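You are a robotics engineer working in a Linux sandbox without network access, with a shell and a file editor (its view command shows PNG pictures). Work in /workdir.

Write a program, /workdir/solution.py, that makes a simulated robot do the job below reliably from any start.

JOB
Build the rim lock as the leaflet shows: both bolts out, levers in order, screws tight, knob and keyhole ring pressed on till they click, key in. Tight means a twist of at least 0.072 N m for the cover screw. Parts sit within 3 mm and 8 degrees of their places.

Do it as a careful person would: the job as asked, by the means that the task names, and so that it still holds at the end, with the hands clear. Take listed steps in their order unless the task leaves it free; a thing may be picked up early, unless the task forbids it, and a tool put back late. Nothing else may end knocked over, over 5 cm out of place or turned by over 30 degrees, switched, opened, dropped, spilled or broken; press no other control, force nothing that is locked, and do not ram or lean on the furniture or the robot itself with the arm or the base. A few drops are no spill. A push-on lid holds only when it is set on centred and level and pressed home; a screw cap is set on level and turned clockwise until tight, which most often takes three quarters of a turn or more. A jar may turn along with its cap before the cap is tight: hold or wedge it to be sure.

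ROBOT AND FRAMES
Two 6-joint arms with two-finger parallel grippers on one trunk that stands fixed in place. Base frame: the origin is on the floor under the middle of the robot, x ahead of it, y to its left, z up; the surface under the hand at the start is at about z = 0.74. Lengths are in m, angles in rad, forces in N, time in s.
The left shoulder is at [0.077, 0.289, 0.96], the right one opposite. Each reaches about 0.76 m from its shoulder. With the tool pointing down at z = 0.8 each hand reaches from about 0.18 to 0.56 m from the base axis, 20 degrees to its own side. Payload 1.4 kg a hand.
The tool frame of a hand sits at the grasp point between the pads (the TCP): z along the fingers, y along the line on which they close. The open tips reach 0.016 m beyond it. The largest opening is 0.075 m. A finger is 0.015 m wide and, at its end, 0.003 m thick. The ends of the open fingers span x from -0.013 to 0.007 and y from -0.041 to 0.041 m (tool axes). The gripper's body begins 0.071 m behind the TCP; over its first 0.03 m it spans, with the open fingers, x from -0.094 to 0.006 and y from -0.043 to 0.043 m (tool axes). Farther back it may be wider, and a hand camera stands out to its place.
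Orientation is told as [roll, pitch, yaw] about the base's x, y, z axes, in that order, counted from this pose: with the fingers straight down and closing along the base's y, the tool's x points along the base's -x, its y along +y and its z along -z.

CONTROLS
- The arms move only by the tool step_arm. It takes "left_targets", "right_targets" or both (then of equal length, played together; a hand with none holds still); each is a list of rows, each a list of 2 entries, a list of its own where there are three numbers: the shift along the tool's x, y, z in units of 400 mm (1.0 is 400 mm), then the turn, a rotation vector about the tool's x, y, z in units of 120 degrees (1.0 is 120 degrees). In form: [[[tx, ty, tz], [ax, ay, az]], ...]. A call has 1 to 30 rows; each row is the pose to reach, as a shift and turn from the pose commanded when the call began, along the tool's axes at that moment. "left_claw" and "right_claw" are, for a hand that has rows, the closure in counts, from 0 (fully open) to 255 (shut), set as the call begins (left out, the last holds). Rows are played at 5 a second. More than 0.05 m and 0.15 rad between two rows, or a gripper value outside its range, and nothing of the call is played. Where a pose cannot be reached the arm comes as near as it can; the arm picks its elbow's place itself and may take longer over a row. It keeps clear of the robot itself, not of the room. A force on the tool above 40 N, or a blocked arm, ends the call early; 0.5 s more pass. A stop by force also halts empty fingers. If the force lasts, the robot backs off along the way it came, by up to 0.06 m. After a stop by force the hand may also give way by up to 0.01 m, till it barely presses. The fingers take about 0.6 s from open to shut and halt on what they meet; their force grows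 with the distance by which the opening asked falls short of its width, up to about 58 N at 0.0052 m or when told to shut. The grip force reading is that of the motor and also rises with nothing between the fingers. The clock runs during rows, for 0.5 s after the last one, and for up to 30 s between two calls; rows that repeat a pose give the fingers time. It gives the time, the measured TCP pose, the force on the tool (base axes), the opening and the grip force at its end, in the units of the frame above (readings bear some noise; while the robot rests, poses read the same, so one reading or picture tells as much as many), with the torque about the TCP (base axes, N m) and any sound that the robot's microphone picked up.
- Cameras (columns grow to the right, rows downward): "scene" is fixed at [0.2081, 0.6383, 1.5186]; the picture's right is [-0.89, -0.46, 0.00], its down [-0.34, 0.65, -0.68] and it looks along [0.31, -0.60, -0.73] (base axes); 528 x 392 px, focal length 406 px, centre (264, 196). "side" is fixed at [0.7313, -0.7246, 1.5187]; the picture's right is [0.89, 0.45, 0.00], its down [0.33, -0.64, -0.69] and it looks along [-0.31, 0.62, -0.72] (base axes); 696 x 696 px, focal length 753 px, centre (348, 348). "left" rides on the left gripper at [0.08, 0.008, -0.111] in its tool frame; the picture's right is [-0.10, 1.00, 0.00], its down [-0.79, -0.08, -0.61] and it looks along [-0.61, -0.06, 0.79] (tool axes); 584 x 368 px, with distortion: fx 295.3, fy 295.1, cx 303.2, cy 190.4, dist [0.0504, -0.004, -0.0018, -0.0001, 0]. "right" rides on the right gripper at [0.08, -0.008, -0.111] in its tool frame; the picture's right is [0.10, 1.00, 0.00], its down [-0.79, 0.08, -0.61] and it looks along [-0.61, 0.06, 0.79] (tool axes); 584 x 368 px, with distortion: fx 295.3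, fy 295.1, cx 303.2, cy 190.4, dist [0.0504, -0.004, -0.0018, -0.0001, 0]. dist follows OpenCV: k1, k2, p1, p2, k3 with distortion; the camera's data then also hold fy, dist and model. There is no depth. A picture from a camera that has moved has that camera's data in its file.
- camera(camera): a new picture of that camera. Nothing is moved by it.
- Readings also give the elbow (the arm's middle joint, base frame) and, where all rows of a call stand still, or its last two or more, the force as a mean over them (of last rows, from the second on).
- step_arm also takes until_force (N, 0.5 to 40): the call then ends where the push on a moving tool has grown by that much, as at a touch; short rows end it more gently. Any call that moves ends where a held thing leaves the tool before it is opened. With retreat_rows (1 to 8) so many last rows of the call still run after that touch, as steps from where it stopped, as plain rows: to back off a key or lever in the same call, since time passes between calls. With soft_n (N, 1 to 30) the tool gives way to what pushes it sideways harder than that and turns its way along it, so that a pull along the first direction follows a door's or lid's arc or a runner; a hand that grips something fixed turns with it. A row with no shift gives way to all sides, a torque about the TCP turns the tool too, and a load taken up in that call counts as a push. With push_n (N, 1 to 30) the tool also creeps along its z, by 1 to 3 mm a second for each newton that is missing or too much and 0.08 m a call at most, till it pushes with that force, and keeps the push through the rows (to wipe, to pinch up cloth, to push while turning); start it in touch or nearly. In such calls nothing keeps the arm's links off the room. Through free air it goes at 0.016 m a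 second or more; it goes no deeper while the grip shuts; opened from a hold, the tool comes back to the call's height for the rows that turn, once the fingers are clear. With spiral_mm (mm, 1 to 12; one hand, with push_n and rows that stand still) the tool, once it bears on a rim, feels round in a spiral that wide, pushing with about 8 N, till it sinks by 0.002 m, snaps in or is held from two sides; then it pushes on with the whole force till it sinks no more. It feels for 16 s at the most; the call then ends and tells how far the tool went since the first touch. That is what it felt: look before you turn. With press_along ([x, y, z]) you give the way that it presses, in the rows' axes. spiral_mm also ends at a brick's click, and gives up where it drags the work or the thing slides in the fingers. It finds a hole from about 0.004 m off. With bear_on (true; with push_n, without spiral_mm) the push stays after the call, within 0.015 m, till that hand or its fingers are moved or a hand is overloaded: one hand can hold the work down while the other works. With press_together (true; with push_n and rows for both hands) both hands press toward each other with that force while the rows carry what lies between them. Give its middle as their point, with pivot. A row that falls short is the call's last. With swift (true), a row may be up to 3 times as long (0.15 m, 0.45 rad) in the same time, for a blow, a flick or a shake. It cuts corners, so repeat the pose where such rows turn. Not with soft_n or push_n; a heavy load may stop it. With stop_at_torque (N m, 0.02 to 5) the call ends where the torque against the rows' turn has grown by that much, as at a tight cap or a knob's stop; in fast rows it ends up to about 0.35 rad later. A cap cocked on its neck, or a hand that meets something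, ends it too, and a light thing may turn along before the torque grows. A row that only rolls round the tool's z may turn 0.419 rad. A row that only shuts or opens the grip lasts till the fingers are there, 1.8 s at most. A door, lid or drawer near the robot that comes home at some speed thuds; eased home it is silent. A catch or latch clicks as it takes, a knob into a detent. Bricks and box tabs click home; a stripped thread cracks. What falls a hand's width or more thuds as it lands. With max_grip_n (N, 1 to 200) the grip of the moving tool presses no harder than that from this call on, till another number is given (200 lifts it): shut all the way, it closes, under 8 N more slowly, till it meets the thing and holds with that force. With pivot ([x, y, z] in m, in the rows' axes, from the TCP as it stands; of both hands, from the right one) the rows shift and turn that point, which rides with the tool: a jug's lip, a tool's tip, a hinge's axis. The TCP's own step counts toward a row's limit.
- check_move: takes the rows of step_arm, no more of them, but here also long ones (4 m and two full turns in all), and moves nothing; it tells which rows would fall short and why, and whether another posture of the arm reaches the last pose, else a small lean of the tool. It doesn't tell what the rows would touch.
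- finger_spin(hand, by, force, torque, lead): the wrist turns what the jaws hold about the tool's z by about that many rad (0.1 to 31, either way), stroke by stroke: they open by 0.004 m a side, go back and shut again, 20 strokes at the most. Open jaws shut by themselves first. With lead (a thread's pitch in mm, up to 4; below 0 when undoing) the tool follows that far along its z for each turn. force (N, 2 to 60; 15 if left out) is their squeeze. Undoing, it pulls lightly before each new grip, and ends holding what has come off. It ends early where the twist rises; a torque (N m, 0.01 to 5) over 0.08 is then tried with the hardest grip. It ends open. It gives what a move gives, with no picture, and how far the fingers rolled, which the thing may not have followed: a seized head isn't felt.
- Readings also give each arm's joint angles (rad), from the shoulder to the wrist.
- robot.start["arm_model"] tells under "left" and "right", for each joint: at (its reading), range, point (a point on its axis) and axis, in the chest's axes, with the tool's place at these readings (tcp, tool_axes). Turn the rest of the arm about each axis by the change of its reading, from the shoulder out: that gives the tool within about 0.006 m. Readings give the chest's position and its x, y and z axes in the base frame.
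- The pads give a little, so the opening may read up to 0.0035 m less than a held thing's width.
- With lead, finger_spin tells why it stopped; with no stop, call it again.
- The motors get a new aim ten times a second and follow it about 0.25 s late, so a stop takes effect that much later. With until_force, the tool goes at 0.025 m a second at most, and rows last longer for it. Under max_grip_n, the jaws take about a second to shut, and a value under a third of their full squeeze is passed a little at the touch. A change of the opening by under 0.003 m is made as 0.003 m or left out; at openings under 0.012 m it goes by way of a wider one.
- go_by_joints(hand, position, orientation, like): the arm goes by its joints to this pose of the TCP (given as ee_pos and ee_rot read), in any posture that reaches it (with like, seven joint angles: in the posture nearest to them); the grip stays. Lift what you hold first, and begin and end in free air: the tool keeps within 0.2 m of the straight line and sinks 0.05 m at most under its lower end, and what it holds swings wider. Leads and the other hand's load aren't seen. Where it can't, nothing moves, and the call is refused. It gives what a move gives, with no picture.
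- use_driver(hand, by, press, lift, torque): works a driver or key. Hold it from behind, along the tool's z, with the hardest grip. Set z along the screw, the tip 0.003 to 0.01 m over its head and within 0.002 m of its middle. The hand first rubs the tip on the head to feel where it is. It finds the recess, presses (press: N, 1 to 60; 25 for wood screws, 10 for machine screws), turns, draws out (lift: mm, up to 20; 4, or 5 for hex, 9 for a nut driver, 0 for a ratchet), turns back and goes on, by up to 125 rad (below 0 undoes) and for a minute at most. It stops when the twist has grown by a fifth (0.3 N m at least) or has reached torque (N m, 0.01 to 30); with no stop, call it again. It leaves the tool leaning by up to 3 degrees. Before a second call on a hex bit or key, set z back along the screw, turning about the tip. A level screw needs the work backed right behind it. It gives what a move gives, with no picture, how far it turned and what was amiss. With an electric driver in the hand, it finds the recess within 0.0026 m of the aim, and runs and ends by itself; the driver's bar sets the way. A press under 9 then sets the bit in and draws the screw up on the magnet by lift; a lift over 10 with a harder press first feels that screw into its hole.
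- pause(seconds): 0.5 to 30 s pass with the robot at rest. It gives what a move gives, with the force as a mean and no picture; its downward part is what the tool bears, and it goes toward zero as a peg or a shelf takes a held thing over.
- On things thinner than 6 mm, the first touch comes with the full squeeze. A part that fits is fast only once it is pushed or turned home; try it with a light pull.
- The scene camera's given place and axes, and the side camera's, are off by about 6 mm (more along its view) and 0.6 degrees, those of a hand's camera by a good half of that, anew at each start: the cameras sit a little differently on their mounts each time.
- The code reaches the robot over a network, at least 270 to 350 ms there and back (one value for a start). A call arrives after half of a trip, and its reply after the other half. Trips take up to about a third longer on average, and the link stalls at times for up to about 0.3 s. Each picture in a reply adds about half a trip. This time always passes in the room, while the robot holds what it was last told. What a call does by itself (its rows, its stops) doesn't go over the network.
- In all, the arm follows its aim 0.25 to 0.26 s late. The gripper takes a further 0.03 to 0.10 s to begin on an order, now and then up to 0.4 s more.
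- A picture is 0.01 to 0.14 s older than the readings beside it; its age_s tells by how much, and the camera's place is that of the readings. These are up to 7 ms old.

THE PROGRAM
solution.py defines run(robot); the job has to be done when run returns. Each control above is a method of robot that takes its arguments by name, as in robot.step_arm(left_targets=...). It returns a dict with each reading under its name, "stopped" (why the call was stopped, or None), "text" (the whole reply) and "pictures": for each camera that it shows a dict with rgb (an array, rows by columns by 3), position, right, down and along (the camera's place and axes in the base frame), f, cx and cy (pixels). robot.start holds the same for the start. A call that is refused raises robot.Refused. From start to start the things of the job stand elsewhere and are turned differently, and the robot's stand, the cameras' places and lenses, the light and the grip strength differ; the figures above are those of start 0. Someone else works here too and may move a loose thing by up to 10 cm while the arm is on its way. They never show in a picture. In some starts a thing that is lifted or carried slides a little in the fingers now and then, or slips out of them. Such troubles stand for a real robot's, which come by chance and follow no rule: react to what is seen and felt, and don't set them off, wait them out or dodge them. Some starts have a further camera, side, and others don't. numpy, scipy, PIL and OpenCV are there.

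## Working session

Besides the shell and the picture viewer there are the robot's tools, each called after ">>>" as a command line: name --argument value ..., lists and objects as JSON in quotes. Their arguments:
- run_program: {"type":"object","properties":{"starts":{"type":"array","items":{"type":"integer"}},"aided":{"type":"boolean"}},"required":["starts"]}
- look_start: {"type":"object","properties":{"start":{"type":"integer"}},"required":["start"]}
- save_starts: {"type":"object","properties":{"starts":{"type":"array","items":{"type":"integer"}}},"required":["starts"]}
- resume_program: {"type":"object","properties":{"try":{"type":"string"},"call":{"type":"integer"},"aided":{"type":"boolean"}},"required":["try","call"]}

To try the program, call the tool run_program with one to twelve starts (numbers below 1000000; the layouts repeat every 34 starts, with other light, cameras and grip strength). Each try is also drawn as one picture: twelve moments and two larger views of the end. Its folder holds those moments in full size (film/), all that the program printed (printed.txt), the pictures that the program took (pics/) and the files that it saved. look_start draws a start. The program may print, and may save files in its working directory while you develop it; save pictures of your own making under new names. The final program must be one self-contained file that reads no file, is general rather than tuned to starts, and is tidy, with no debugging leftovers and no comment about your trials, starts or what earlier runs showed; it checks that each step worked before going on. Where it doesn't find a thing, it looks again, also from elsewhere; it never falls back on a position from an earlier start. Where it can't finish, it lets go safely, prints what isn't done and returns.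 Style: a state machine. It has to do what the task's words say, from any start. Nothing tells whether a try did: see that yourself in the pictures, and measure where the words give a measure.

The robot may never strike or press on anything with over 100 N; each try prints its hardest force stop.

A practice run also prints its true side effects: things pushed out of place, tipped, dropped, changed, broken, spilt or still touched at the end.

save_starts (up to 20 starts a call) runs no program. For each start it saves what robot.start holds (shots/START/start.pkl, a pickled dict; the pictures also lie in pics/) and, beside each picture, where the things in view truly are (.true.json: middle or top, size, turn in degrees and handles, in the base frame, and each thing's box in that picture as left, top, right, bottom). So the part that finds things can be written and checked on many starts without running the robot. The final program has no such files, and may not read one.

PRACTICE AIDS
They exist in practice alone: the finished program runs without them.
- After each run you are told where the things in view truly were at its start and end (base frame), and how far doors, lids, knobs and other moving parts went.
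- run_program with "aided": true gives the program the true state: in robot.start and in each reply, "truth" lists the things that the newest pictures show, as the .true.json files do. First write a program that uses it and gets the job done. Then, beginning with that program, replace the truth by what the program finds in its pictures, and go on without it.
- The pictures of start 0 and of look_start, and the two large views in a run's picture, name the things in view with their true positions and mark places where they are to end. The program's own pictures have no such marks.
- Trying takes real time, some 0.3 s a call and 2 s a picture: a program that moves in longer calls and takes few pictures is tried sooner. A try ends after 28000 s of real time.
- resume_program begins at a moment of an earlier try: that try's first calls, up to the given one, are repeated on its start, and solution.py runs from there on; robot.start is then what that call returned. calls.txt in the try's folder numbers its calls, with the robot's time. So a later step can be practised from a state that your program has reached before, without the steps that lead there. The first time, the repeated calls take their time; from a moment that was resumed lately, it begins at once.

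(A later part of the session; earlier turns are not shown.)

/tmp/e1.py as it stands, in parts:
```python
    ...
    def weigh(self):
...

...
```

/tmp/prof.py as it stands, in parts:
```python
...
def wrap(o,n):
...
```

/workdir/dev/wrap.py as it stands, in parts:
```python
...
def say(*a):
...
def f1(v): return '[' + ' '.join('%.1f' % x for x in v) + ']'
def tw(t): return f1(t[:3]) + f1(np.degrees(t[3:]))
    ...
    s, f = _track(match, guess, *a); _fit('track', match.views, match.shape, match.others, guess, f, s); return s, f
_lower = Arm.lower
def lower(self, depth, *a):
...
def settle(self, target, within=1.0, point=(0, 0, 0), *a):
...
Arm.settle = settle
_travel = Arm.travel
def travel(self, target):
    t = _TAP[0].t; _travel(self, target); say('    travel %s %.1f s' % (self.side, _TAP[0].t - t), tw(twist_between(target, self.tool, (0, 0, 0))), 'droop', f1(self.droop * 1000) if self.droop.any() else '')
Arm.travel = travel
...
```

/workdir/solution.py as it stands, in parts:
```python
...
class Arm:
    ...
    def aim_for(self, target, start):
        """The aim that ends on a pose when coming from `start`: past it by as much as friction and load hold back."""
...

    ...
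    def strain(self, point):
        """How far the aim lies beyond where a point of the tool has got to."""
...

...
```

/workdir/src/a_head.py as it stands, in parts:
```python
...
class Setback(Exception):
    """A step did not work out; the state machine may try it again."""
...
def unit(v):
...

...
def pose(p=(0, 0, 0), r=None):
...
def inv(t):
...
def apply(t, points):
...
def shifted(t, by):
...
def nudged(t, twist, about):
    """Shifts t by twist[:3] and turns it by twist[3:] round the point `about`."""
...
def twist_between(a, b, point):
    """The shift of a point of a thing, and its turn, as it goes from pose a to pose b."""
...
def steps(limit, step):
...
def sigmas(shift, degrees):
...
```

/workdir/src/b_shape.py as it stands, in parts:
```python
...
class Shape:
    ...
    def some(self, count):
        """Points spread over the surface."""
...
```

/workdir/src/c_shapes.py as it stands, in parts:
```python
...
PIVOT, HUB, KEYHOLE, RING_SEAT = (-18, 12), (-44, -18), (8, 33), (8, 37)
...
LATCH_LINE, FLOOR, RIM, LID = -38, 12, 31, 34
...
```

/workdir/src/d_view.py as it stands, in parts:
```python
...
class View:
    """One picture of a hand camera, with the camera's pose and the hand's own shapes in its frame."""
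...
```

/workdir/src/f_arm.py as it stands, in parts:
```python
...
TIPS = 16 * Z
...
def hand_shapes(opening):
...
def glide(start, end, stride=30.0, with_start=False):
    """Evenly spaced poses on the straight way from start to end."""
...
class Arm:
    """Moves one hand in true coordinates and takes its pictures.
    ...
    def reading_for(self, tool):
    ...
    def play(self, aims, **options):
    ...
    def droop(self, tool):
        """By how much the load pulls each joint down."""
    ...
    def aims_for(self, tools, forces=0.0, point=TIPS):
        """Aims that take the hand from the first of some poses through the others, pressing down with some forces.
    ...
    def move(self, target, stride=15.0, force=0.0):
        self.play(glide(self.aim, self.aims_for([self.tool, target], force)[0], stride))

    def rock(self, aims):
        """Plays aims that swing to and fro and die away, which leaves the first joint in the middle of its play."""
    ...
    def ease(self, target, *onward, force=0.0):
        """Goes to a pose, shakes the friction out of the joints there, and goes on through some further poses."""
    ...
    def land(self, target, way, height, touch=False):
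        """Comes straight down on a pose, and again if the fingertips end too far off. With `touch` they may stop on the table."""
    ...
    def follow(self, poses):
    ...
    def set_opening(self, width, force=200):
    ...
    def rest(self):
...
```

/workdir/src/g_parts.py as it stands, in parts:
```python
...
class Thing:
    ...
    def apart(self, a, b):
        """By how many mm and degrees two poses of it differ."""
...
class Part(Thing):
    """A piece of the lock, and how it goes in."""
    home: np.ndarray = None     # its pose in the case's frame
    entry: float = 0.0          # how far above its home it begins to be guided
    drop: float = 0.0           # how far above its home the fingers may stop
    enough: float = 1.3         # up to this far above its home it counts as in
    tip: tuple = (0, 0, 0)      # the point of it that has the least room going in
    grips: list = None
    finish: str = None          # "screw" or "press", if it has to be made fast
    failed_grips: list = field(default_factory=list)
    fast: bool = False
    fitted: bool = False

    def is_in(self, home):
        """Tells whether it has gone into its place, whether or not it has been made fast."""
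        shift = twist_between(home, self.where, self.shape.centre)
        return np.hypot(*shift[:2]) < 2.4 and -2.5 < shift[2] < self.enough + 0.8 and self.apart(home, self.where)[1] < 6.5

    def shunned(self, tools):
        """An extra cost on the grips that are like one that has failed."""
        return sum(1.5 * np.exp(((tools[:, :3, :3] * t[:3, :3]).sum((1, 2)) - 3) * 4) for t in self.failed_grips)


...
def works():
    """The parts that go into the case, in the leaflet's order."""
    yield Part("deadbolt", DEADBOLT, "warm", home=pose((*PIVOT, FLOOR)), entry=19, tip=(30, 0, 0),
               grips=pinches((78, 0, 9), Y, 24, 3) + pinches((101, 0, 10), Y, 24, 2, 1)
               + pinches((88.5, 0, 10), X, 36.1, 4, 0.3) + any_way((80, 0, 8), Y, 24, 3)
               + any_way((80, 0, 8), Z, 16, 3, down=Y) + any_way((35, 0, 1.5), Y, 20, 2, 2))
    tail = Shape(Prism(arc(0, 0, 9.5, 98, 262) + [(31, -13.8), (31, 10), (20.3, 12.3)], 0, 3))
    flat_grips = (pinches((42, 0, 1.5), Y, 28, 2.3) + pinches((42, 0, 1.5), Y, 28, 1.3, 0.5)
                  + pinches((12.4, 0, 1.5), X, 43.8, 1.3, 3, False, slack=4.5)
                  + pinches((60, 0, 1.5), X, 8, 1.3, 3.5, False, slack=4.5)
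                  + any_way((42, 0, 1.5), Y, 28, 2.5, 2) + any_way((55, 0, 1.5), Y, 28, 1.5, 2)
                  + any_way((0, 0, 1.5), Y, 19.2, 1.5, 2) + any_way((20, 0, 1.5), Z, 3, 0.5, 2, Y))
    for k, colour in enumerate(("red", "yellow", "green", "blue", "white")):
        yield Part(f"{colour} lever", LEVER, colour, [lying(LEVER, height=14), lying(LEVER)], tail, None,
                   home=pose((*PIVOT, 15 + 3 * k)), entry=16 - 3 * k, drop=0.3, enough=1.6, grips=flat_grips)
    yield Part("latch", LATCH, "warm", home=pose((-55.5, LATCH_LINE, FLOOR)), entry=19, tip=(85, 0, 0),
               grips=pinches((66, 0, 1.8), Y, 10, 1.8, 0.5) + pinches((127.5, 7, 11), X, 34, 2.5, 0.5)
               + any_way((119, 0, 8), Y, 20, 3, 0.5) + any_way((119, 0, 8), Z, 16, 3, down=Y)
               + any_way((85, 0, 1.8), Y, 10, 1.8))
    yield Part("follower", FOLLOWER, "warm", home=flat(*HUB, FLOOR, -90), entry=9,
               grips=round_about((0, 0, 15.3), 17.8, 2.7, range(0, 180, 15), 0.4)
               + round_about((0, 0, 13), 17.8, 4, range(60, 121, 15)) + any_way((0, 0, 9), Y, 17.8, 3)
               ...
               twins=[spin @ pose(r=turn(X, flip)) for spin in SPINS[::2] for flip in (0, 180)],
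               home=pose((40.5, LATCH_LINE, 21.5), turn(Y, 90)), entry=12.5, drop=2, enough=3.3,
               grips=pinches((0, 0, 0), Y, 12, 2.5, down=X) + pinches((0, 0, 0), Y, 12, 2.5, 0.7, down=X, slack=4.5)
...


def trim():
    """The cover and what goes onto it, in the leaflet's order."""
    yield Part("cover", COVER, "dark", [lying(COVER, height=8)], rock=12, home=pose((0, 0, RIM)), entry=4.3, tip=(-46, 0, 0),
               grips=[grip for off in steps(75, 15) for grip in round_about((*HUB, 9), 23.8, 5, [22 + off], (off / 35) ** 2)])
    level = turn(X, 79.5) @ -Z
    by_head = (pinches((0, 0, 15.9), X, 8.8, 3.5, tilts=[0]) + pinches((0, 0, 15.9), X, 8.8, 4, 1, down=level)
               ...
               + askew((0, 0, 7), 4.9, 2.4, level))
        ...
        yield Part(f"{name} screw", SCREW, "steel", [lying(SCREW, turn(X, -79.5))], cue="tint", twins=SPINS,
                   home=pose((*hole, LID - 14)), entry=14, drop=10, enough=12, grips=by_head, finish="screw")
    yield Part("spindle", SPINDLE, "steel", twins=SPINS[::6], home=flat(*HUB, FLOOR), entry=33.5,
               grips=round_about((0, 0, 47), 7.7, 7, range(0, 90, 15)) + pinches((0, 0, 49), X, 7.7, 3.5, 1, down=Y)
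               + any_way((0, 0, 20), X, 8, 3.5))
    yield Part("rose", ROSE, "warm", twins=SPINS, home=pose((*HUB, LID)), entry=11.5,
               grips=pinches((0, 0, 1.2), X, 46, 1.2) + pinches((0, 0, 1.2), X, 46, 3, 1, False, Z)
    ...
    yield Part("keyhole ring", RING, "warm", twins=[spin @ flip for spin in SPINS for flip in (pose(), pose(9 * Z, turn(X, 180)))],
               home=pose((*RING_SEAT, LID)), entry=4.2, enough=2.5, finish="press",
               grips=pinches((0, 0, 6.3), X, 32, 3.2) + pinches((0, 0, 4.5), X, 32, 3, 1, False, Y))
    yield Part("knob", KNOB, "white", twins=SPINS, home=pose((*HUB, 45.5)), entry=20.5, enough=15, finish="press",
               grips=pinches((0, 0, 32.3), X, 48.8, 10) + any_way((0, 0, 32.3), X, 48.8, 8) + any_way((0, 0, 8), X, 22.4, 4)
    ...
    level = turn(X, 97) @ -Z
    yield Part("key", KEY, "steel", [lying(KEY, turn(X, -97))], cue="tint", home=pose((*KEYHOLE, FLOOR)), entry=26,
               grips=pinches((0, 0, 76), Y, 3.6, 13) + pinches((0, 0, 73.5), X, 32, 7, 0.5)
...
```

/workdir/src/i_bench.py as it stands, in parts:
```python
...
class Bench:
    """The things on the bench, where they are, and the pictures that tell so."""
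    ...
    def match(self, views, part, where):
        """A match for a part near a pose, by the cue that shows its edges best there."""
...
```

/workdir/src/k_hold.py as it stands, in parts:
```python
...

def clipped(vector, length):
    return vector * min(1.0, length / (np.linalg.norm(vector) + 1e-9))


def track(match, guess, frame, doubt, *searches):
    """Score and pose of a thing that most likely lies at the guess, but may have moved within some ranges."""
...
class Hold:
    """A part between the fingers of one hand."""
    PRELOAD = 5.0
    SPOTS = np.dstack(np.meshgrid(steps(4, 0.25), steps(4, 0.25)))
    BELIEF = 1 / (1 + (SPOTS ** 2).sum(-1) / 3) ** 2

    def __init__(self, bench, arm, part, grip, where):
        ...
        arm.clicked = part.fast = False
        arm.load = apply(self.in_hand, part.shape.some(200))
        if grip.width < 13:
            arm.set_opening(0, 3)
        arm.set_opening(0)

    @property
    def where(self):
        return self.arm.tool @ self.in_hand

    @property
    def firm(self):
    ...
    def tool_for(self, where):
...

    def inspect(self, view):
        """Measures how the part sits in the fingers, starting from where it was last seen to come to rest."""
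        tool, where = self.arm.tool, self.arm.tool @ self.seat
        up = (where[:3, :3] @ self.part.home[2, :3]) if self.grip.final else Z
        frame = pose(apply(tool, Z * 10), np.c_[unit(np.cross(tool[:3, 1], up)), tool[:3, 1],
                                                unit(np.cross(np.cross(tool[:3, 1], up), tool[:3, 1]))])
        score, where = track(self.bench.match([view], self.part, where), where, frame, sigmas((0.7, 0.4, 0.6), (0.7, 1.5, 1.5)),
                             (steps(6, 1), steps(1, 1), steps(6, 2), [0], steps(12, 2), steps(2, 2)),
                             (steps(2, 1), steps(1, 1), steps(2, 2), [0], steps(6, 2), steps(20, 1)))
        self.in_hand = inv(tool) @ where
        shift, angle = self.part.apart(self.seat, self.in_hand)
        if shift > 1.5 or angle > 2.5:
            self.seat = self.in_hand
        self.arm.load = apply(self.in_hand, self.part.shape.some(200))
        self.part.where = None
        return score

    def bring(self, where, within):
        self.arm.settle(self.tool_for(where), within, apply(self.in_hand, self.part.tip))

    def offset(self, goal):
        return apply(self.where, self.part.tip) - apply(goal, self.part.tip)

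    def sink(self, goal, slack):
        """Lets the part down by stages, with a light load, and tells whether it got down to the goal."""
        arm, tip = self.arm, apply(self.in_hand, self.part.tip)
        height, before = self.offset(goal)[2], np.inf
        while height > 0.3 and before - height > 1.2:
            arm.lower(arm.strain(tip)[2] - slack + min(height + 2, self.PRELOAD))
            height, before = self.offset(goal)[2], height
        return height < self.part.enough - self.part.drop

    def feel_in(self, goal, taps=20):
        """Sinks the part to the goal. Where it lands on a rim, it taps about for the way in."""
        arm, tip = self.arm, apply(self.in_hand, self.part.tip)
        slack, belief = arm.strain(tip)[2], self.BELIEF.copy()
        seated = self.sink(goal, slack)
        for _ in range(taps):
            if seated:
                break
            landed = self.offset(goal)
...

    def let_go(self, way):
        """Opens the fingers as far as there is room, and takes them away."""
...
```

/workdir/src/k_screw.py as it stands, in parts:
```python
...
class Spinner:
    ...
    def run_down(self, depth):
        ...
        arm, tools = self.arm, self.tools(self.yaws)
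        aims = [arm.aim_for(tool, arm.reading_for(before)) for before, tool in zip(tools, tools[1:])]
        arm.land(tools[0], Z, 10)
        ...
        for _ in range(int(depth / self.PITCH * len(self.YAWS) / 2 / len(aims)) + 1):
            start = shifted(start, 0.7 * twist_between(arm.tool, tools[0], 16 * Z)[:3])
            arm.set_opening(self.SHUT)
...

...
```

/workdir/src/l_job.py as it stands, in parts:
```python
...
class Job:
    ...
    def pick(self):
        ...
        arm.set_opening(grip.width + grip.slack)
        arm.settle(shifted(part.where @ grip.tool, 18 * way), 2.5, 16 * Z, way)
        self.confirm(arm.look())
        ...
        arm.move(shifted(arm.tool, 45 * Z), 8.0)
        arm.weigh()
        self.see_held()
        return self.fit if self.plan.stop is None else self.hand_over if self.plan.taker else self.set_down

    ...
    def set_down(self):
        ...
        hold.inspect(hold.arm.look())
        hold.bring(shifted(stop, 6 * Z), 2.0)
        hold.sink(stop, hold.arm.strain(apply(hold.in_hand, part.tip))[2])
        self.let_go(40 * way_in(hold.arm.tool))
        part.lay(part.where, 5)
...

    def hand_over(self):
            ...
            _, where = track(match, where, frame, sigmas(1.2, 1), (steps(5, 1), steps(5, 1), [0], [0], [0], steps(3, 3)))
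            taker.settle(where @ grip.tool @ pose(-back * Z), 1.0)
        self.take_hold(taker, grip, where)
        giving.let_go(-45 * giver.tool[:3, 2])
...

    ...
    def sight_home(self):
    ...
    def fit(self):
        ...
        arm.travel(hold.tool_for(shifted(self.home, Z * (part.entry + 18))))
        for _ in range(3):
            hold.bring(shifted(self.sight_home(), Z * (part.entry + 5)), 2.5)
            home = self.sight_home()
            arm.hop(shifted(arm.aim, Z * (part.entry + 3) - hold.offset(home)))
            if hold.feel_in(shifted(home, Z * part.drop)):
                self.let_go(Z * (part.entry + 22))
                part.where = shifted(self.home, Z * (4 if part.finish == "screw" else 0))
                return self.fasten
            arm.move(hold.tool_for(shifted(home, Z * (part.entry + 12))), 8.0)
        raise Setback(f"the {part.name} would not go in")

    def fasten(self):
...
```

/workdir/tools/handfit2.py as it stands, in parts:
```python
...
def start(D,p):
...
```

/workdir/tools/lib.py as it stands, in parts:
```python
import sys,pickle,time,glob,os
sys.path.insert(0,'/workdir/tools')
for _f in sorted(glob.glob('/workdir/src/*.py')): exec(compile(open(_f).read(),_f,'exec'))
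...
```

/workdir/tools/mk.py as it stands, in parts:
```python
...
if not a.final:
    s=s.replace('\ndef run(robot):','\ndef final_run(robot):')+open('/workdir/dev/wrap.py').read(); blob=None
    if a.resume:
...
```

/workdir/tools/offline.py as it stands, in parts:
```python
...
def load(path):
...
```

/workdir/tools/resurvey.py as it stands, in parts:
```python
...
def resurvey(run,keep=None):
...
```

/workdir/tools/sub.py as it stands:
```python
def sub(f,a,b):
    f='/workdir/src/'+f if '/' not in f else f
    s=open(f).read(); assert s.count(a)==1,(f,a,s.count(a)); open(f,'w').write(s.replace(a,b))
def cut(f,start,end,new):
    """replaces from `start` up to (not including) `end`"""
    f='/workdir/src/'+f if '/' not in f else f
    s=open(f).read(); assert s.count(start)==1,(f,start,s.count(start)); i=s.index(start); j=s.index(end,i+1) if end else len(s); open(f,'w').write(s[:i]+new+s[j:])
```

```bash
cd /workdir && cat > /tmp/e2.py <<'EOF'
import sys; sys.path.insert(0,'/workdir/tools')
from sub import *
f='k_hold.py'
sub(f,"""    PRELOAD = 5.0
""","")
sub(f,"""    BELIEF = 1 / (1 + (SPOTS ** 2).sum(-1) / 3) ** 2
""","""    SWING, BEARING, TURNING = 5.0, 0.4, 1.15
""")
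sub(f,"""        arm.load = apply(self.in_hand, part.shape.some(200))
        if grip.width < 13:""","""        self.centre_search((0, 0))
        if grip.width < 13:""")
sub(f,"""        arm.set_opening(0)

    @property
    def where""","""        arm.set_opening(0)

    def bear(self):
        self.arm.load, self.arm.weight = apply(self.in_hand, self.part.shape.some(200)), self.part.weight

    @property
    def where""")
cut(f,"    def inspect(self, view):","    def let_go(self, way):",'''    def inspect(self, view):
        """Measures how the part sits in the fingers, starting from where it was last seen to come to rest."""
        tool, where = self.arm.tool, self.arm.tool @ self.seat
        up = (where[:3, :3] @ self.part.home[2, :3]) if self.grip.final else Z
        frame = pose(apply(tool, Z * 10), np.c_[unit(np.cross(tool[:3, 1], up)), tool[:3, 1],
                                                unit(np.cross(np.cross(tool[:3, 1], up), tool[:3, 1]))])
        slips = [(steps(6, 1), steps(1, 1), steps(6, 2), [0], steps(12, 2), steps(2, 2)),
                 (steps(2, 1), steps(1, 1), steps(2, 2), [0], steps(6, 2), steps(20, 1))]
        score, where = track(self.bench.match([view], self.part, where), where, frame,
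                             sigmas((0.7, 0.4, 0.6), (0.7, 1.5, 1.5)), *slips * (self.part.shape.radius > 20))
        self.in_hand = inv(tool) @ where
        shift, angle = self.part.apart(self.seat, self.in_hand)
        if self.part.shape.radius > 20 and (shift > 1.5 or angle > 2.5):
            self.seat = self.in_hand
        self.part.where = None
        self.bear()
        return score

    # ---- feeling it into its place

    def offset(self, home):
        return apply(self.where, self.part.tip) - apply(home, self.part.tip)

    def centre_search(self, spot):
        """Sets how likely the way in is to lie at each of the spots."""
        self.belief = 1 / (1 + ((self.SPOTS - spot) ** 2).sum(-1) / 4) ** 2

    def stir(self, home, spot, heights, swings, forces):
        """Circles about a spot at some heights, twisting a little and bearing down, and tells where the part ends up."""
        part, arm, phases = self.part, self.arm, self.TURNING * np.arange(len(heights))
        tip = apply(home, part.tip)
        twist = min(0.8 / np.linalg.norm((apply(home, part.shape.skin) - tip)[:, :2], axis=1).max(), 0.09) / self.SWING
        tools = [self.tool_for(nudged(home, np.r_[spot + swing * np.array([np.cos(phase), np.sin(phase)]),
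                                                  height, 0, 0, twist * swing * np.sin(0.7 * phase)], tip))
                 for height, swing, phase in zip(heights, swings, phases)]
        arm.rock(arm.aims_for([arm.tool, *tools], np.r_[0, forces], apply(self.in_hand, part.tip)))
        return self.offset(home)

    def tap(self, home, spot, rim):
        """Comes down on a rim, and slides over it in a widening spiral with a light load."""
        rows = np.arange(28)
        return self.stir(home, spot, rim + np.interp(rows, (0, 2, 20, 27), (3, -1, -1, -2.5)),
                         np.interp(rows, (1, 18, 21, 27), (0, self.SWING, self.SWING, 0)),
                         np.interp(rows, (0, 2, 20, 27), (0, self.BEARING, self.BEARING, 1)))

    def push(self, home, start):
        rows = np.arange(10)
        return self.stir(home, start[:2], np.interp(rows, (-1, 4), (start[2], max(start[2] - 6, self.part.drop))),
                         np.interp(rows, (-1, 3, 9), (0, 2, 0)), np.interp(rows, (2, 8), (0, 1)))

    def feel_in(self, home):
        """Works the part down as far as it goes, trying again beside where it is held up, and tells whether it is in."""
        part, height = self.part, self.part.entry
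        for _ in range(4):
            spot = self.SPOTS.reshape(-1, 2)[ndimage.gaussian_filter(self.belief, 2).argmax()]
            at = self.tap(home, spot, height)
            if height - at[2] > 4:
                self.centre_search(at[:2])
            while height - at[2] > 1.5 and at[2] > part.drop + 0.5:
                height, at = at[2], self.push(home, at)
            if (height := at[2]) < part.enough:
                return True
            self.belief *= 1 - 0.6 * np.exp(-((self.SPOTS - spot) ** 2).sum(-1) / 3)
        return False

''')
sub(f,'''def clipped(vector, length):
    return vector * min(1.0, length / (np.linalg.norm(vector) + 1e-9))


''','')
f='g_parts.py'
sub(f,"""    enough: float = 1.3         # up to this far above its home it counts as in
""","""    enough: float = 2.5         # up to this far above its home it may be let go
    weight: float = 0.2
""")
sub(f,"""        return np.hypot(*shift[:2]) < 2.4 and -2.5 < shift[2] < self.enough + 0.8 and self.apart(home, self.where)[1] < 6.5""",
"""        proud = self.enough + 1 if self.finish else 2.1 + self.drop / 2
        return np.hypot(*shift[:2]) < 2.4 and -2.5 < shift[2] < proud and self.apart(home, self.where)[1] < 6.5""")
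sub(f,"""home=pose((*PIVOT, FLOOR)), entry=19, tip=(30, 0, 0),""","""home=pose((PIVOT[0] + 0.5, PIVOT[1], FLOOR)), entry=19, weight=1.45, tip=(30, 0, 0),""")
sub(f,"Y, 28, 2.3) + pinches","Y, 28, 2.0) + pinches")
sub(f,"entry=16 - 3 * k, drop=0.3, enough=1.6, grips=flat_grips)","entry=16 - 3 * k, drop=0.3, enough=min(4, 14.4 - 3 * k), weight=0.4,\n                   grips=flat_grips)")
sub(f,"entry=19, tip=(85, 0, 0),","entry=19, weight=0.85, tip=(85, 0, 0),")
sub(f,"-90), entry=9,","-90), entry=9, enough=3,")
sub(f,"entry=12.5, drop=2, enough=3.3,","entry=12.5, drop=2, enough=4.5,")
sub(f,"entry=4.3, tip=(-46, 0, 0),\n","entry=4.3,\n               enough=2, weight=2.9, tip=(-46, 0, 0),\n")
sub(f,"entry=14, drop=10, enough=12,","entry=14, drop=6, enough=8.5,")
sub(f,"entry=33.5,","entry=33.5, enough=6,")
sub(f,"entry=11.5,","entry=11.5, enough=4, weight=0.45,")
sub(f,"entry=4.2, enough=2.5, finish","entry=4.2, finish")
sub(f,"entry=20.5, enough=15, finish","entry=20.5, enough=15, weight=1.4, finish")
sub(f,"entry=26,","entry=26, enough=3,")
f='l_job.py'
sub(f,"""        arm.settle(shifted(part.where @ grip.tool, 18 * way), 2.5, 16 * Z, way)""","""        arm.ease(shifted(part.where @ grip.tool, 18 * way))""")
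sub(f,"""        arm.weigh()
""","")
sub(f,"""        hold.bring(shifted(stop, 6 * Z), 2.0)
        hold.sink(stop, hold.arm.strain(apply(hold.in_hand, part.tip))[2])
""","""        hold.arm.ease(*[hold.tool_for(shifted(stop, height * Z)) for height in (7, 5, 3, 1, 0, -1, -1.5)], force=0.6)
""")
sub(f,"""            taker.settle(where @ grip.tool @ pose(-back * Z), 1.0)
""","""            taker.land(where @ grip.tool @ pose(-back * Z), -taker.tool[:3, 2], 10)
""")
cut(f,"""        for _ in range(3):
            hold.bring(""","""        raise Setback(f"the {part.name} would not go in")""",'''        home = self.sight_home()
        for _ in range(4):
            arm.ease(hold.tool_for(shifted(home, Z * (part.entry + 7))))
            home = self.sight_home()
            if hold.feel_in(home):
                self.let_go(Z * (part.entry + 22))
                part.where = shifted(self.home, Z * (4 if part.finish == "screw" else 0))
                return self.fasten
''')
f='k_screw.py'
sub(f,"""[arm.aim_for(tool, arm.reading_for(before)) for before, tool in zip(tools, tools[1:])]""","arm.aims_for(tools)")
sub(f,"tools[0], 16 * Z)[:3])","tools[0], TIPS)[:3])")
EOF
python3 /tmp/e2.py; python3 -c "
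import sys; sys.path.insert(0,'/workdir/tools')
from lib import *
for p in [*works(),*trim()]: print(p.name, round(p.shape.radius,1))
"; cat tools/lib.py tools/snap.py tools/ev.py | head -120
```

```text
deadbolt 60.0
red lever 39.4
yellow lever 39.4
green lever 39.4
blue lever 39.4
white lever 39.4
latch 73.4
follower 23.6
spring 15.7
cover 93.9
first screw 10.9
second screw 10.9
spindle 27.6
rose 32.7
keyhole ring 23.1
knob 42.1
key 45.9
import sys,pickle,time,glob,os
sys.path.insert(0,'/workdir/tools')
for _f in sorted(glob.glob('/workdir/src/*.py')): exec(compile(open(_f).read(),_f,'exec'))
from mont import mont
np.set_printoptions(precision=2,suppress=True,linewidth=200)
def draw(v,items,z=3,pad=12,others=(),box=None):
    U=[v.project(apply(T,v.visible_edges(S,T,others)[0])) for S,T in items]; A=np.vstack(U+[v.project(apply(items[0][1],items[0][0].centre[None]))])
    B=A if box is None else np.array(box); a=np.clip(B.min(0)-pad,0,[570,355]).astype(int); b=np.maximum(B.max(0)+pad,a+10).astype(int)
    im=v.rgb[a[1]:b[1],a[0]:b[0]]; im=(255*np.clip(im/max(np.percentile(im,97),1),0,1)**.8).astype(np.uint8)
    if z>10: z=min(8,z/max(im.shape[:2]))
    im=cv2.resize(im,None,fx=z,fy=z,interpolation=cv2.INTER_CUBIC)
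    for u in ((A-a+.5)*z-.5).round().astype(int):
        if 0<=u[0]<im.shape[1] and 0<=u[1]<im.shape[0]: im[u[1],u[0]]=(255,0,0)
    return im
from layouts import *
def load_snap(run,call):
    d=pickle.load(open(f'/workdir/runs/{run}/snap/{call}.pkl','rb')); r=R(); r.start=d['start']; job=Job(r); b=job.bench
    for a,v in zip(b.arms,d['arms']): vars(a).update(v)
    for t in [b.case,b.rack,b.stand,*b.parts]: vars(t).update(d['things'][t.name])
    if d['clutter'] is True: d['clutter']=__import__('oldclutter').upgrade(pickle.load(open(f'/workdir/runs/{run}/clutter.pkl','rb')))
    if d['clutter']: b.clutter=Clutter.__new__(Clutter); vars(b.clutter).update(d['clutter'])
    for a in b.arms:
        if b.clutter: a.ground=b
    job.d=d; return job
def why(B,p):
    P=Planner(B,p)
    for arm in B.arms:
        T=p.where@P.tools; rise=30*way_in(T); ok=np.isfinite(P.own); n0=ok.sum(); l0=arm.leeway(T); l1=arm.leeway(moved(T,rise))
        ok0=ok&(l0>2); ok&=np.isfinite(P.reach_costs(arm,T,rise)); pts=hand_at(T,P.widths+P.slacks)
        ok2=ok&((pts[...,2]-MARGIN).min(1)>TABLE-.5); ok3=ok2&(B.clutter.leaflet_gap(pts)>MARGIN).all(1)&(platform_gap(pts)>25).all(1); c=P.pick_costs(arm,p.where)
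        print(' ',p.name,p.middle.round(),arm.side,'own',n0,'reach',ok0.sum(),ok.sum(),'table',ok2.sum(),'leaflet',ok3.sum(),'free',np.isfinite(c).sum(),'home',np.isfinite(P.home[arm]).sum(),'best leeway %.1f'%np.where(np.isfinite(P.own),l0,-9).max())
from lib import *
from picfile import picfile
def folder(run): return f'/workdir/runs/{run}' if os.path.exists(f'/workdir/runs/{run}') else glob.glob(f'/workdir/runs/{run}*')[0]
class Lazy(View):
    def __init__(s,r,run):
        s.file=picfile(r['origin'] or run,r['vid']); s._rgb=None; View.__init__(s,r['picture'],r['camera'])
        s.side,s.opening,s.mount,s.reading,s.vid=r['side'],r['opening'],r['mount'],r['reading'],r['vid']; s.shapes=hand_shapes(s.opening); s.hand=[(a,inv(s.mount)@w) for a,w in s.shapes]; s.tool=s.camera@inv(s.mount)
    @property
    def rgb(s):
        if s._rgb is None: s._rgb=cv2.imread(s.file)[:,:,::-1].copy()
        return s._rgb
    @rgb.setter
    def rgb(s,v): pass
def events(run,more=None):
    f=open(folder(run)+'/events.pkl','rb'); V={}; F=[]
    while True:
        try: e=pickle.load(f)
        except Exception: break
        if e[0]=='view': V[e[1]['vid']]=Lazy(e[1],run)
        elif e[0]=='fit':
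            _,kind,ids,sh,others,guess,found,score,call=e; G=globals(); o=R(); o.kind,o.views,o.name,o.shape,o.guess,o.found,o.score,o.call=kind,[V[i] for i in ids],sh,G.get(sh),guess,found,score,call
            o.others=[(G[s],w) for s,w in others if s]; F.append(o)
        elif more is not None: more.append((e,dict(V)))
    return V,F
class R: pass
def show(run,picks,size=520,cols=3,guess=False):
    """picks: list of 'vid' or 'vid:SHAPE' (crop round that shape); all fits of the view are drawn"""
    V,F=events(run); ims=[]; labels=[]
    for p in picks:
        vid,*rest=str(p).split(':'); v=V[int(vid)]; fs=[f for f in F if v.vid in [u.vid for u in f.views]]
        items=[(f.shape,f.guess if guess else f.found) for f in fs]; box=None; pad=12
        if rest and rest[0]=='all': box=[(0,0),(583,367)]
        elif rest and rest[0][0].isdigit(): b=list(map(int,rest[0].split(','))); box=[b[:2],b[2:]]; pad=0
        elif rest:
            f=next(f for f in fs if f.name==rest[0]); box=v.project(apply(f.found,f.shape.skin)); box=np.clip(box,0,[583,367]); pad=22
        U=[(w:=next(u for u in f.views if u.vid==v.vid)).project(apply(T,w.visible_edges(f.shape,T,f.others)[0])) for f,(S,T) in zip(fs,items)]
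        B=np.vstack(U) if box is None else np.array(box); 
        if not len(B): B=np.array([(0,0),(583,367)])
        a=np.clip(B.min(0)-pad,0,[570,355]).astype(int); b=np.maximum(B.max(0)+pad,a+10).astype(int)
        im=v.rgb[a[1]:b[1],a[0]:b[0]]; im=(255*np.clip(im/max(np.percentile(im,97),1),0,1)**.7).astype(np.uint8); z=size/max(im.shape[:2])
        im=cv2.resize(im,None,fx=z,fy=z,interpolation=cv2.INTER_CUBIC)
        for A,c in zip(U,[(255,0,0),(0,255,0),(0,255,255),(255,0,255),(255,255,0)]*3):
            for u in ((A-a+.5)*z-.5).round().astype(int):
                if 0<=u[0]<im.shape[1] and 0<=u[1]<im.shape[0]: im[u[1],u[0]]=c
        ims.append(im); labels.append('v%s '%vid+' '.join('%s %.2f'%(f.name[:5],f.score) for f in fs))
    mont(ims,cols,labels=labels)
if __name__=='__main__':
    a=sys.argv[2:]; kw={k:int(v) for k,v in (x.split('=') for x in a if '=' in x)}
    show(sys.argv[1],[x for x in a if '=' not in x],**kw)
```

```bash
cd /workdir && cat > /tmp/e3.py <<'EOF'
import sys; sys.path.insert(0,'/workdir/tools')
from sub import *
f='k_hold.py'
sub(f,"""    SWING, BEARING, TURNING = 5.0, 0.4, 1.15
""","""    SWINGS, BEARING, TURNING = (2.0, 3.5, 5.0, 5.0), 0.4, 1.15
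""")
sub(f,""".max(), 0.09) / self.SWING
""",""".max(), 0.09) / 4
""")
sub(f,"def tap(self, home, spot, rim):","def tap(self, home, spot, rim, swing):")
sub(f,"(0, self.SWING, self.SWING, 0)","(0, swing, swing, 0)")
sub(f,"(0, 2, 0)), np.interp(rows, (2, 8)","(0, 1.5, 0)), np.interp(rows, (2, 8)")
sub(f,"""        for _ in range(4):
            spot =""","""        for swing in self.SWINGS:
            spot =""")
sub(f,"self.tap(home, spot, height)","self.tap(home, spot, height, swing)")
sub(f,"""(-((self.SPOTS - spot) ** 2).sum(-1) / 3)
        return False
""","""(-((self.SPOTS - spot) ** 2).sum(-1) / swing) * (swing > 2)
        return False

    def line_up(self, home):
        \"\"\"Shifts a bolt, which is free to slide in its place, till it stands out as far as it should.\"\"\"
        for _ in range(5):
            if abs(short := 0.4 - self.offset(home) @ home[:3, 0]) < 0.7:
                break
            goal = shifted(self.arm.tool, short * home[:3, 0] - Z)
            self.arm.ease(*glide(shifted(goal, 5 * Z), goal, 2.0, True), force=0.5)
""")
f='g_parts.py'
sub(f,"home=pose((PIVOT[0] + 0.5, PIVOT[1], FLOOR)), entry=19, weight=1.45,","home=pose((*PIVOT, FLOOR)), entry=19, weight=1.45, slides=True,")
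sub(f,"entry=19, weight=0.85,","entry=19, weight=0.85, slides=True,")
sub(f,"""    weight: float = 0.2
""","""    weight: float = 0.2
    slides: bool = False        # nothing holds it in its place along its x
""")
f='l_job.py'
sub(f,"""            if hold.feel_in(home):
""","""            if hold.feel_in(home):
                if part.slides:
                    hold.line_up(home)
""")
f='f_arm.py'
sub(f,"""        self.play(glide(self.aim, self.aims_for([self.tool, target], force)[0], stride))""","""        self.follow(self.aims_for(glide(self.tool, target, stride, True), force))""")

f='/workdir/dev/wrap.py'
cut(f,"_lower = Arm.lower","_travel = Arm.travel",'''_ease = Arm.ease
def ease(self, target, *onward, **k):
    _ease(self, target, *onward, **k); say('      ease', 'onward' * bool(onward), tw(twist_between((target, *onward)[-1], self.tool, TIPS)))
Arm.ease = ease
_land = Arm.land
def land(self, target, *a):
    c = _TAP[0].calls; _land(self, target, *a); say('    landed in', _TAP[0].calls - c, tw(twist_between(target, self.tool, 16 * Z)), a[2:] and a[2])
Arm.land = land
_tap, _push, _feel, _line = Hold.tap, Hold.push, Hold.feel_in, Hold.line_up
def tap(self, home, spot, rim, swing):
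    r = _tap(self, home, spot, rim, swing); say('     tap', f1(spot), 'rim %.1f swing %.1f' % (rim, swing), '->', f1(r)); return r
def push(self, home, start):
    r = _push(self, home, start); say('     push ->', f1(r)); return r
def feel_in(self, home):
    c = _TAP[0].calls; r = _feel(self, home); say('    FEEL', self.part.name, r, 'calls', _TAP[0].calls - c, tw(twist_between(home, self.where, self.part.tip))); return r
def line_up(self, home):
    c = _TAP[0].calls; _line(self, home); say('    lined up in', _TAP[0].calls - c, f1(self.offset(home) @ home[:3, :3]))
Hold.tap, Hold.push, Hold.feel_in, Hold.line_up = tap, push, feel_in, line_up
''')
sub(f,""", 'droop', f1(self.droop * 1000) if self.droop.any() else '')""",")")
EOF
python3 /tmp/e3.py; cat tools/dry.py; cat src/d_view.py
```

```text
"""A kinematic stand-in for the robot, to catch coding slips in the moves."""
from snap import *
class Dry:
    def __init__(s,arms): s.arms={a.side:a for a in arms}; s.P={a.side:a.aim.copy() for a in arms}; s.op={a.side:a.opening/1000 for a in arms}; s.trace=[]
    def reply(s):
        r=dict(stopped=None,text='')
        for k,T in s.P.items(): r[k+'_ee_pos']=T[:3,3]/1000; r[k+'_ee_rot']=Rotation.from_matrix(T[:3,:3]@HAND_DOWN).as_euler('xyz'); r[k+'_opening']=s.op[k]
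        return r
    def step_arm(s,**kw):
        for k in s.P:
            if k+'_targets' in kw:
                T0=s.P[k]; assert len(kw[k+'_targets'])<=30
                for t,a in kw[k+'_targets']:
                    T=T0@pose(np.array(t)*400,rot(np.radians(np.array(a)*120))); assert np.linalg.norm((T-s.P[k])[:3,3])<50 and angle_between(T,s.P[k])<8.6; s.P[k]=T; s.trace.append(T)
            if k+'_claw' in kw: s.op[k]=.075*(1-kw[k+'_claw']/255)
        return s.reply()
    def go_by_joints(s,**kw): return s.reply()
def dry(B):
    r=Dry(B.arms)
    for a in B.arms: a.robot=r
    return r
# ---------------------------------------------------------------- pictures and edge fitting

def sample(image, uv):
    """Bilinear samples of an image at an array of pixel positions."""
    count = uv[..., 0].size
    grid = np.zeros((count // 1024 + 1, 1024, 2), np.float32)
    grid.reshape(-1, 2)[:count] = uv.reshape(-1, 2)
    values = cv2.remap(image, grid, None, cv2.INTER_LINEAR, borderMode=cv2.BORDER_REPLICATE)
    return values.reshape(-1, *image.shape[2:])[:count].reshape(uv.shape[:-1] + image.shape[2:])


class View:
    """One picture of a hand camera, with the camera's pose and the hand's own shapes in its frame."""
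    COLOURS = np.array([[0.3, 0.55, 0.15], [0.6, -0.6, 0.0], [0.4, 0.4, -0.8]], np.float32)

    def __init__(self, picture, camera=None):
        self.picture, self.rgb = picture, picture["rgb"]
        self.focal = np.array([picture["f"], picture["fy"]])
        self.middle = np.array([picture["cx"], picture["cy"]]) - 0.5
        self.distortion = np.array(picture["dist"])
        self.camera = camera
        self.hand = []
        self.materials = None
        self.scene = {}

    @property
    def eye(self):
        return self.camera[:3, 3]

    def project(self, points):
        """Pixel positions; points out of sight land far outside the picture."""
        local = (points - self.eye) @ self.camera[:3, :3]
        xy = local[..., :2] / np.maximum(local[..., 2:], 1e-3)
        xy = np.clip(xy, -2, 2)
        x, y = xy[..., 0], xy[..., 1]
        k1, k2, p1, p2 = self.distortion[:4]
        r = x * x + y * y
        skew = np.stack([2 * p1 * x * y + p2 * (r + 2 * x * x), p1 * (r + 2 * y * y) + 2 * p2 * x * y], -1)
        return (xy * (1 + k1 * r + k2 * r * r)[..., None] + skew) * self.focal + self.middle

    def ground(self, height):
        """The point of a level plane that each pixel shows."""
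        uv = np.dstack(np.meshgrid(*map(np.arange, self.rgb.shape[1::-1])))
        xy = cv2.undistortPoints(((uv - self.middle) / self.focal).reshape(-1, 1, 2), np.eye(3), self.distortion)
        rays = np.dstack([xy.reshape(uv.shape), np.ones(uv.shape[:2])]) @ self.camera[:3, :3].T
        return self.eye + rays * (height - self.eye[2]) / np.minimum(rays[..., 2:], -0.05)

    def keep(self, things):
        """Makes it a picture to compare later ones with, by noting where the things now are."""
        self.scene = {thing: thing.where for thing in things}
        return self

    def shows(self, uv, margin=3):
        return ((uv > margin) & (uv < np.array(self.rgb.shape[1::-1]) - 1 - margin)).all(-1)

    def tints(self, blur):
        """Log of brightness, of green over red and of blue over green at each pixel."""
        r, g, b = np.moveaxis(np.log(cv2.GaussianBlur(self.rgb.astype(np.float32), (0, 0), blur) + 8), -1, 0)
        return np.dstack([(r + g + b) / 3, g - r, b - g])

    def slopes(self, cue, coarse):
        """Gradients as a tensor per pixel, scaled so that the picture's grain is about 1.

        The cue "shade" takes brightness and colour, "tint" only the table's green, which
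        passes over the highlights on steel.
        """
        if coarse:
            tensor = self.slopes(cue, False)
            return cv2.GaussianBlur(tensor / (1 + (tensor[..., :1] + tensor[..., 2:]) / 30), (0, 0), 1.0)
        if cue == "shade":
            image = cv2.GaussianBlur(self.rgb.astype(np.float32), (0, 0), 0.7) @ self.COLOURS.T
            least = 0.004 * cv2.GaussianBlur(image[..., 0], (0, 0), 4)[..., None] + 0.1
        else:
            image, least = self.tints(0.9)[..., 1:] * np.float32([1, 0]), 0.002
        gx, gy = (cv2.Scharr(image, cv2.CV_32F, *d) / 32 for d in ((1, 0), (0, 1)))
        scale = np.hypot(1.5 * np.median(np.abs(gx[:150:2, ::2]), axis=(0, 1)), least).astype(np.float32) * 1.7
        gx, gy = gx / scale, gy / scale
        return np.dstack([np.einsum("ijk,ijk->ij", a, b) for a, b in ((gx, gx), (gx, gy), (gy, gy))])

    def contrast(self, uv, normals, cue, coarse=False):
        """Strength of the edge that runs across each normal, less that of one along it."""
        xx, xy, yy = np.moveaxis(sample(self.slopes(cue, coarse), uv), -1, 0)
        u, v = np.moveaxis(normals.astype(np.float32), -1, 0)
        across = np.maximum(xx * (u * u) + xy * (2 * u * v) + yy * (v * v), 0)
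        return np.maximum(np.sqrt(across) - np.sqrt(np.maximum(xx + yy - across, 0)), 0)

    def hand_shapes(self):
        return [(shape, self.camera @ where) for shape, where in self.hand]

    def sees(self, points, things=()):
        """Tells which points lie in the picture, hidden neither by the hand nor by the things."""
        seen = self.shows(self.project(points))
        for shape, where in [*self.hand_shapes(), *things]:
            back = inv(where)
            seen[seen] = ~shape.hides(apply(back, points[seen]), apply(back, self.eye))
        return seen

    def visible_edges(self, shape, where, others=(), most=10000):
        """Points and tangents, in the shape's frame, of its edges that this picture shows."""
        rows = shape.edges(apply(inv(where), self.eye))
        rows = rows[::len(rows) // most + 1]
        probes = apply(where, rows[:, :3] + 0.5 * rows[:, 6:])
        rows = rows[self.sees(probes, [(shape, where), *others]) & (probes[:, 2] > TABLE - 3)]
        return rows[:, :3], rows[:, 3:6]

    def outline(self, points, tangents):
        """Pixel positions, unit normals and lengths in pixels of edge pieces."""
        uv = self.project(points)
        along = self.project(points + tangents) - uv
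        return uv, unit(along[..., ::-1] * (1, -1)), np.linalg.norm(along, axis=-1)

    def edge_offsets(self, uv, normals, spread, cue):
        """How far along each normal the picture's nearest edge lies, and how far to trust it."""
        steps = np.arange(-np.ceil(2.5 * spread + 1), np.ceil(2.5 * spread + 1) + 0.1, 0.5)
        across = normals[:, None]
        line, along = uv[:, None] + across * steps[:, None], across[..., ::-1] * (1, -1)
        profile = sum(self.contrast(line + s * along, across, cue) for s in (-1, 0, 1)) / 3
        before, here, after = profile[:, :-4], profile[:, 2:-2], profile[:, 4:]
        peak = (here >= profile[:, 1:-3]) & (here > profile[:, 3:-1]) & (here > np.maximum(before, after))
        offsets = steps[2:-2] + 0.5 * (after - before) / np.maximum(2 * here - before - after, 1e-6)
        votes = peak * np.sqrt(here) * here ** 2 / (here ** 2 + 6) * np.exp(-0.5 * (offsets / spread) ** 2)
        return (votes * np.where(peak, offsets, 0)).sum(1) / (votes.sum(1) + 1e-9), votes.sum(1) / (votes.sum(1) + 0.7)
```

```bash
cd /workdir && cat tools/layouts.py tools/truth.py; cat src/h_calib.py; ls shots | tr '\n' ' '; for r in runs/03[4-6]*; do echo $r $(ls $r/pics/*.png 2>/dev/null | wc -l) $(ls $r/snap | wc -l); done
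```

```text
from offline import *
CASES=pickle.load(open('/workdir/dev/cases.pkl','rb')); CASES[23]=(520,-95,90); CASES[29]=(450,-140,90)
LEAF=pickle.load(open('/workdir/dev/leaflets.pkl','rb'))
def fake_clutter(n):
    c=Clutter.__new__(Clutter); b=LEAF[n].copy(); b[:,:150]&=False; b[:,-150:]&=False; b=ndimage.binary_dilation(b,iterations=3); c.low=np.array([150.,-600.])
    b[:25]=True; vars(c).update(__import__('oldclutter').upgrade(dict(low=c.low,to_any=1-b*1)))
    return c
def layout(n):
    r=R(); r.start=pickle.load(open(f'/workdir/shots/{n}/start.pkl','rb')); B=Bench([Arm(r,s) for s in('right','left')]); B.clutter=fake_clutter(n)
    rng=np.random.default_rng(n); T=truth(n); used=[]
    lev=[t for t in T if 'lever' in t['name']]; yaw=lev[0]['yaw']+180
    B.case.where=flat(*CASES[n][:2],TABLE,CASES[n][2])
    for p in B.parts:
        ts=[t for t in T if t['name']==NAMES.get(p.name,p.name.replace(' lever',' lock lever')) and t not in used]
        if not ts: continue
        t=ts[0]; used.append(t); y=t['yaw']+{'follower':90}.get(p.name,180)
        if p.name in('key','first screw','second screw'): y=rng.uniform(0,360)
        W=flat(0,0,TABLE,y)@p.rests[0]; d=np.array(t['centre'])*1000-apply(W,p.shape.centre)
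        p.where=shifted(W,d*(1,1,p.name in('cover','spindle')))
    B.rack.where=shifted(B.named['blue lever'].where,-14*Z); B.stand.where=shifted(B.named['spindle'].where,-4*Z)
    return B
def att(T): 
    z=T[:3,2]; return '%2.0f°'%np.degrees(np.arccos(-z[2]))
import json,glob,sys,os
def truth(n):
    T={}
    for f in sorted(glob.glob(f'/workdir/shots/{n}/pics/*.true.json')):
        for t in json.load(open(f))['things']:
            k=(t['name'],tuple(t.get('centre',t.get('top',[]))))
            T.setdefault(k,dict(t,cams=[]))['cams'].append(os.path.basename(f).split('_')[1].split('.')[0])
    return list(T.values())
if __name__=='__main__':
    for n in sys.argv[1:]:
        print('start',n)
        for t in sorted(truth(n),key=lambda t:t['name']):
            print('  ',{k:v for k,v in t.items() if k!='box'})


# ---------------------------------------------------------------- calibration against the things on the bench

class Sighting:
    """A thing's pose relative to the camera, as one picture has it."""
    UNMODELLED = sigmas(0.4, 0.4)

    def __init__(self, match, thing, found):
        self.view, self.thing, self.score = match.views[0], thing, match.score(found)
        self.seen = inv(self.view.camera) @ found
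        by_size = np.r_[(apply(found, thing.shape.centre) - self.view.eye) * 0.5 / thing.shape.radius, 0, 0, 0]
        self.weight = np.linalg.inv(2 * match.covariance + np.diag(self.UNMODELLED ** 2) + np.outer(by_size, by_size))

    def miss(self, errors):
        camera = self.view.arm.camera(self.view.reading, errors)
        return twist_between(self.thing.where, camera @ self.seen, self.thing.shape.centre)


def first_sighting(case, view):
    """Sights the case from a camera whose own pose is known only roughly."""
    fits = []
    for _, place in likely_places(case, pose(), [view], [], 1):
        middle = apply(place, CASE.centre)
        along, distance = unit(middle - view.eye), np.linalg.norm(middle - view.eye)
        across = unit(np.cross(along, view.camera[:3, 1]))
        frame = pose(middle, np.c_[across, np.cross(along, across), along])
        for flip in (0, 180):
            match = Match([view], CASE)
            found = match.search(place @ flat(0, 0, 0, flip), frame, steps(10, 2), steps(10, 2),
                                 steps(0.081, 0.02) * distance, steps(4, 4), steps(4, 4), steps(4, 2))
            found = match.refine(match.refine(found, frame, sigmas(15, 4)), frame, sigmas(15, 4))
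            fits.append(Sighting(match, case, found))
    fits.sort(key=lambda fit: -fit.score)
    return fits[0] if fits and fits[0].score > max(0.28, 1.12 * fits[1].score) else None


def next_sighting(thing, view, others):
    """Sights a thing whose place is known to some millimetres."""
    if view.sees(apply(thing.where, thing.shape.some(40)), others).mean() < 0.5:
        return None
    match, frame = Match([view], thing.shape, others, thing.cue), pose(apply(thing.where, thing.shape.centre))
    found = match.search(thing.where, frame, steps(7, 1), steps(7, 1), steps(4, 2), [0], [0], steps(1, 1))
    sighting = Sighting(match, thing, match.refine(found, frame, sigmas(6, 1.5)))
    return sighting if sighting.score > 0.33 else None


def adjust(arms, sightings):
    """Sets the arms' errors and the things' poses so that all sightings agree."""
    things = list(dict.fromkeys(s.thing for s in sightings))
    doubts = [Arm.ERROR_DOUBT] * len(arms) + [thing.looseness * (10, 10, 1, 1, 1, 1) for thing in things]
    doubt = np.concatenate(doubts)
    slots = dict(zip([*arms, *things], np.split(np.arange(len(doubt)), np.cumsum([len(d) for d in doubts]))))
    state = np.concatenate([*[arm.errors for arm in arms], np.zeros(6 * len(things))])
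    for thing in things:
        thing.where = thing.at_rest(thing.where)
    for tolerance in (1e4, 100, 20, 8, 8):
        normal, pull = np.diag(doubt ** -2.0), -state / doubt ** 2
        for s in sightings:
            errors, rows = s.view.arm.errors, np.zeros((6, len(doubt)))
            miss = s.miss(errors)
            rows[:, slots[s.thing]] = -np.eye(6)
            for slot, step in zip(slots[s.view.arm], np.diag(Arm.ERROR_DOUBT / 100)):
                rows[:, slot] = (s.miss(errors + step) - miss) / step.sum()
            weight = s.weight / (1 + miss @ s.weight @ miss / tolerance)
            normal += rows.T @ weight @ rows
            pull -= rows.T @ weight @ miss
        step = np.linalg.solve(normal, pull)
        state += step
        for arm in arms:
            arm.errors = state[slots[arm]].copy()
        for thing in things:
            thing.where = nudged(thing.where, step[slots[thing]], apply(thing.where, thing.shape.centre))


def varied_vantages(arm, spot, count):
    """Poses that look at a spot from postures as unlike one another as can be, in a short round."""
    tools, slants = map(np.concatenate, zip(*[arm.vantages(spot, [d]) for d in (230, 290, 360, 430)]))
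    tools = tools[slants <= max(45, np.median(slants))]
    joints = arm.rough_joints(tools) * (2, 1.5, 1.5, 1, 1.5, 0.6)
    chosen = [np.argmin(arm.effort(tools))]
    while len(chosen) < count:
        chosen.append(np.linalg.norm(joints[:, None] - joints[chosen], axis=2).min(1).argmax())
    return tools[sorted(chosen, key=lambda k: joints[k, 5])]
0 1 10 11 12 13 14 15 16 17 18 19 2 20 21 22 23 24 25 26 27 28 29 3 30 31 32 33 4 5 6 7 8 9 runs/034_start21 4 0
runs/035_start18 53 7
runs/035_start21 40 11
runs/035_start23 35 3
runs/035_start28 39 5
runs/035_start30 35 4
runs/036_start102 228 74
runs/036_start103 25 1
runs/036_start104 234 85
runs/036_start105 176 57
runs/036_start106 23 1
runs/036_start107 35 1
runs/036_start108 36 1
runs/036_start109 243 45
runs/036_start110 279 42
runs/036_start111 35 1
runs/036_start112 33 1
runs/036_start113 249 72ls: cannot access 'runs/034_start21/snap': No such file or directory
```

```bash
cd /workdir && mkdir -p cache && cat > tools/cache.py <<'EOF'
"""cache.py RUN…: calibrated survey views, for working on the finder offline"""
import sys; sys.path.insert(0,'/workdir/tools')
from resurvey import *
def save(run):
    B=resurvey(run)
    pickle.dump(dict(views=[(dict(v.picture,rgb=None),v.camera,[(v.shapes.index(s),w) for s,(_,w) in zip(v.shapes,v.hand)]) for v in B.views],things={t.name:t.where for t in B.things},bench=len(B.bench_views)),open(f'/workdir/cache/{run}.pkl','wb'))
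def load(run):
    d=pickle.load(open(f'/workdir/cache/{run}.pkl','rb')); B=Bench([]); S=hand_shapes(75)
    for p,cam,hand in d['views']:
        v=View(dict(p,rgb=cv2.imread(p['file'])[:,:,::-1].copy()),cam); v.hand=[(S[k][0],w) for k,(_,w) in enumerate(hand)]; B.views.append(v)
    B.bench_views=B.views[:d['bench']]; B.old=d['things']
    for t in B.things: t.where=d['things'].get(t.name)
    return B
RUNS=sorted(os.path.basename(f)[:-4] for f in glob.glob('/workdir/cache/0*.pkl'))
if __name__=='__main__':
    for run in sys.argv[1:]:
        t=time.time()
        try: save(run); print(run,time.time()-t,flush=True)
        except Exception as e: print(run,repr(e),flush=True)
EOF
sed -i 's/\[(v.shapes.index(s),w) for s,(_,w) in zip(v.shapes,v.hand)\]/[(0,w) for _,w in v.hand]/' tools/cache.py
export OMP_NUM_THREADS=1 OPENBLAS_NUM_THREADS=1
(timeout 1500 python3 tools/cache.py 036_start104 036_start105 036_start109 036_start113 035_start23 036_start107 036_start108 035_start30 > /tmp/c1.txt 2>&1 &)
timeout 570 python3 tools/cache.py 036_start102 036_start110 035_start18 035_start21 035_start28 2>&1; cat /tmp/c1.txt
```

```text
036_start102 110.54777669906616
036_start110 AssertionError()
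035_start18 AssertionError()
035_start21 AssertionError()
035_start28 AssertionError()
036_start104 AssertionError()
036_start105 AssertionError()
036_start109 103.63302111625671
036_start113 AssertionError()
035_start23 AssertionError()
```

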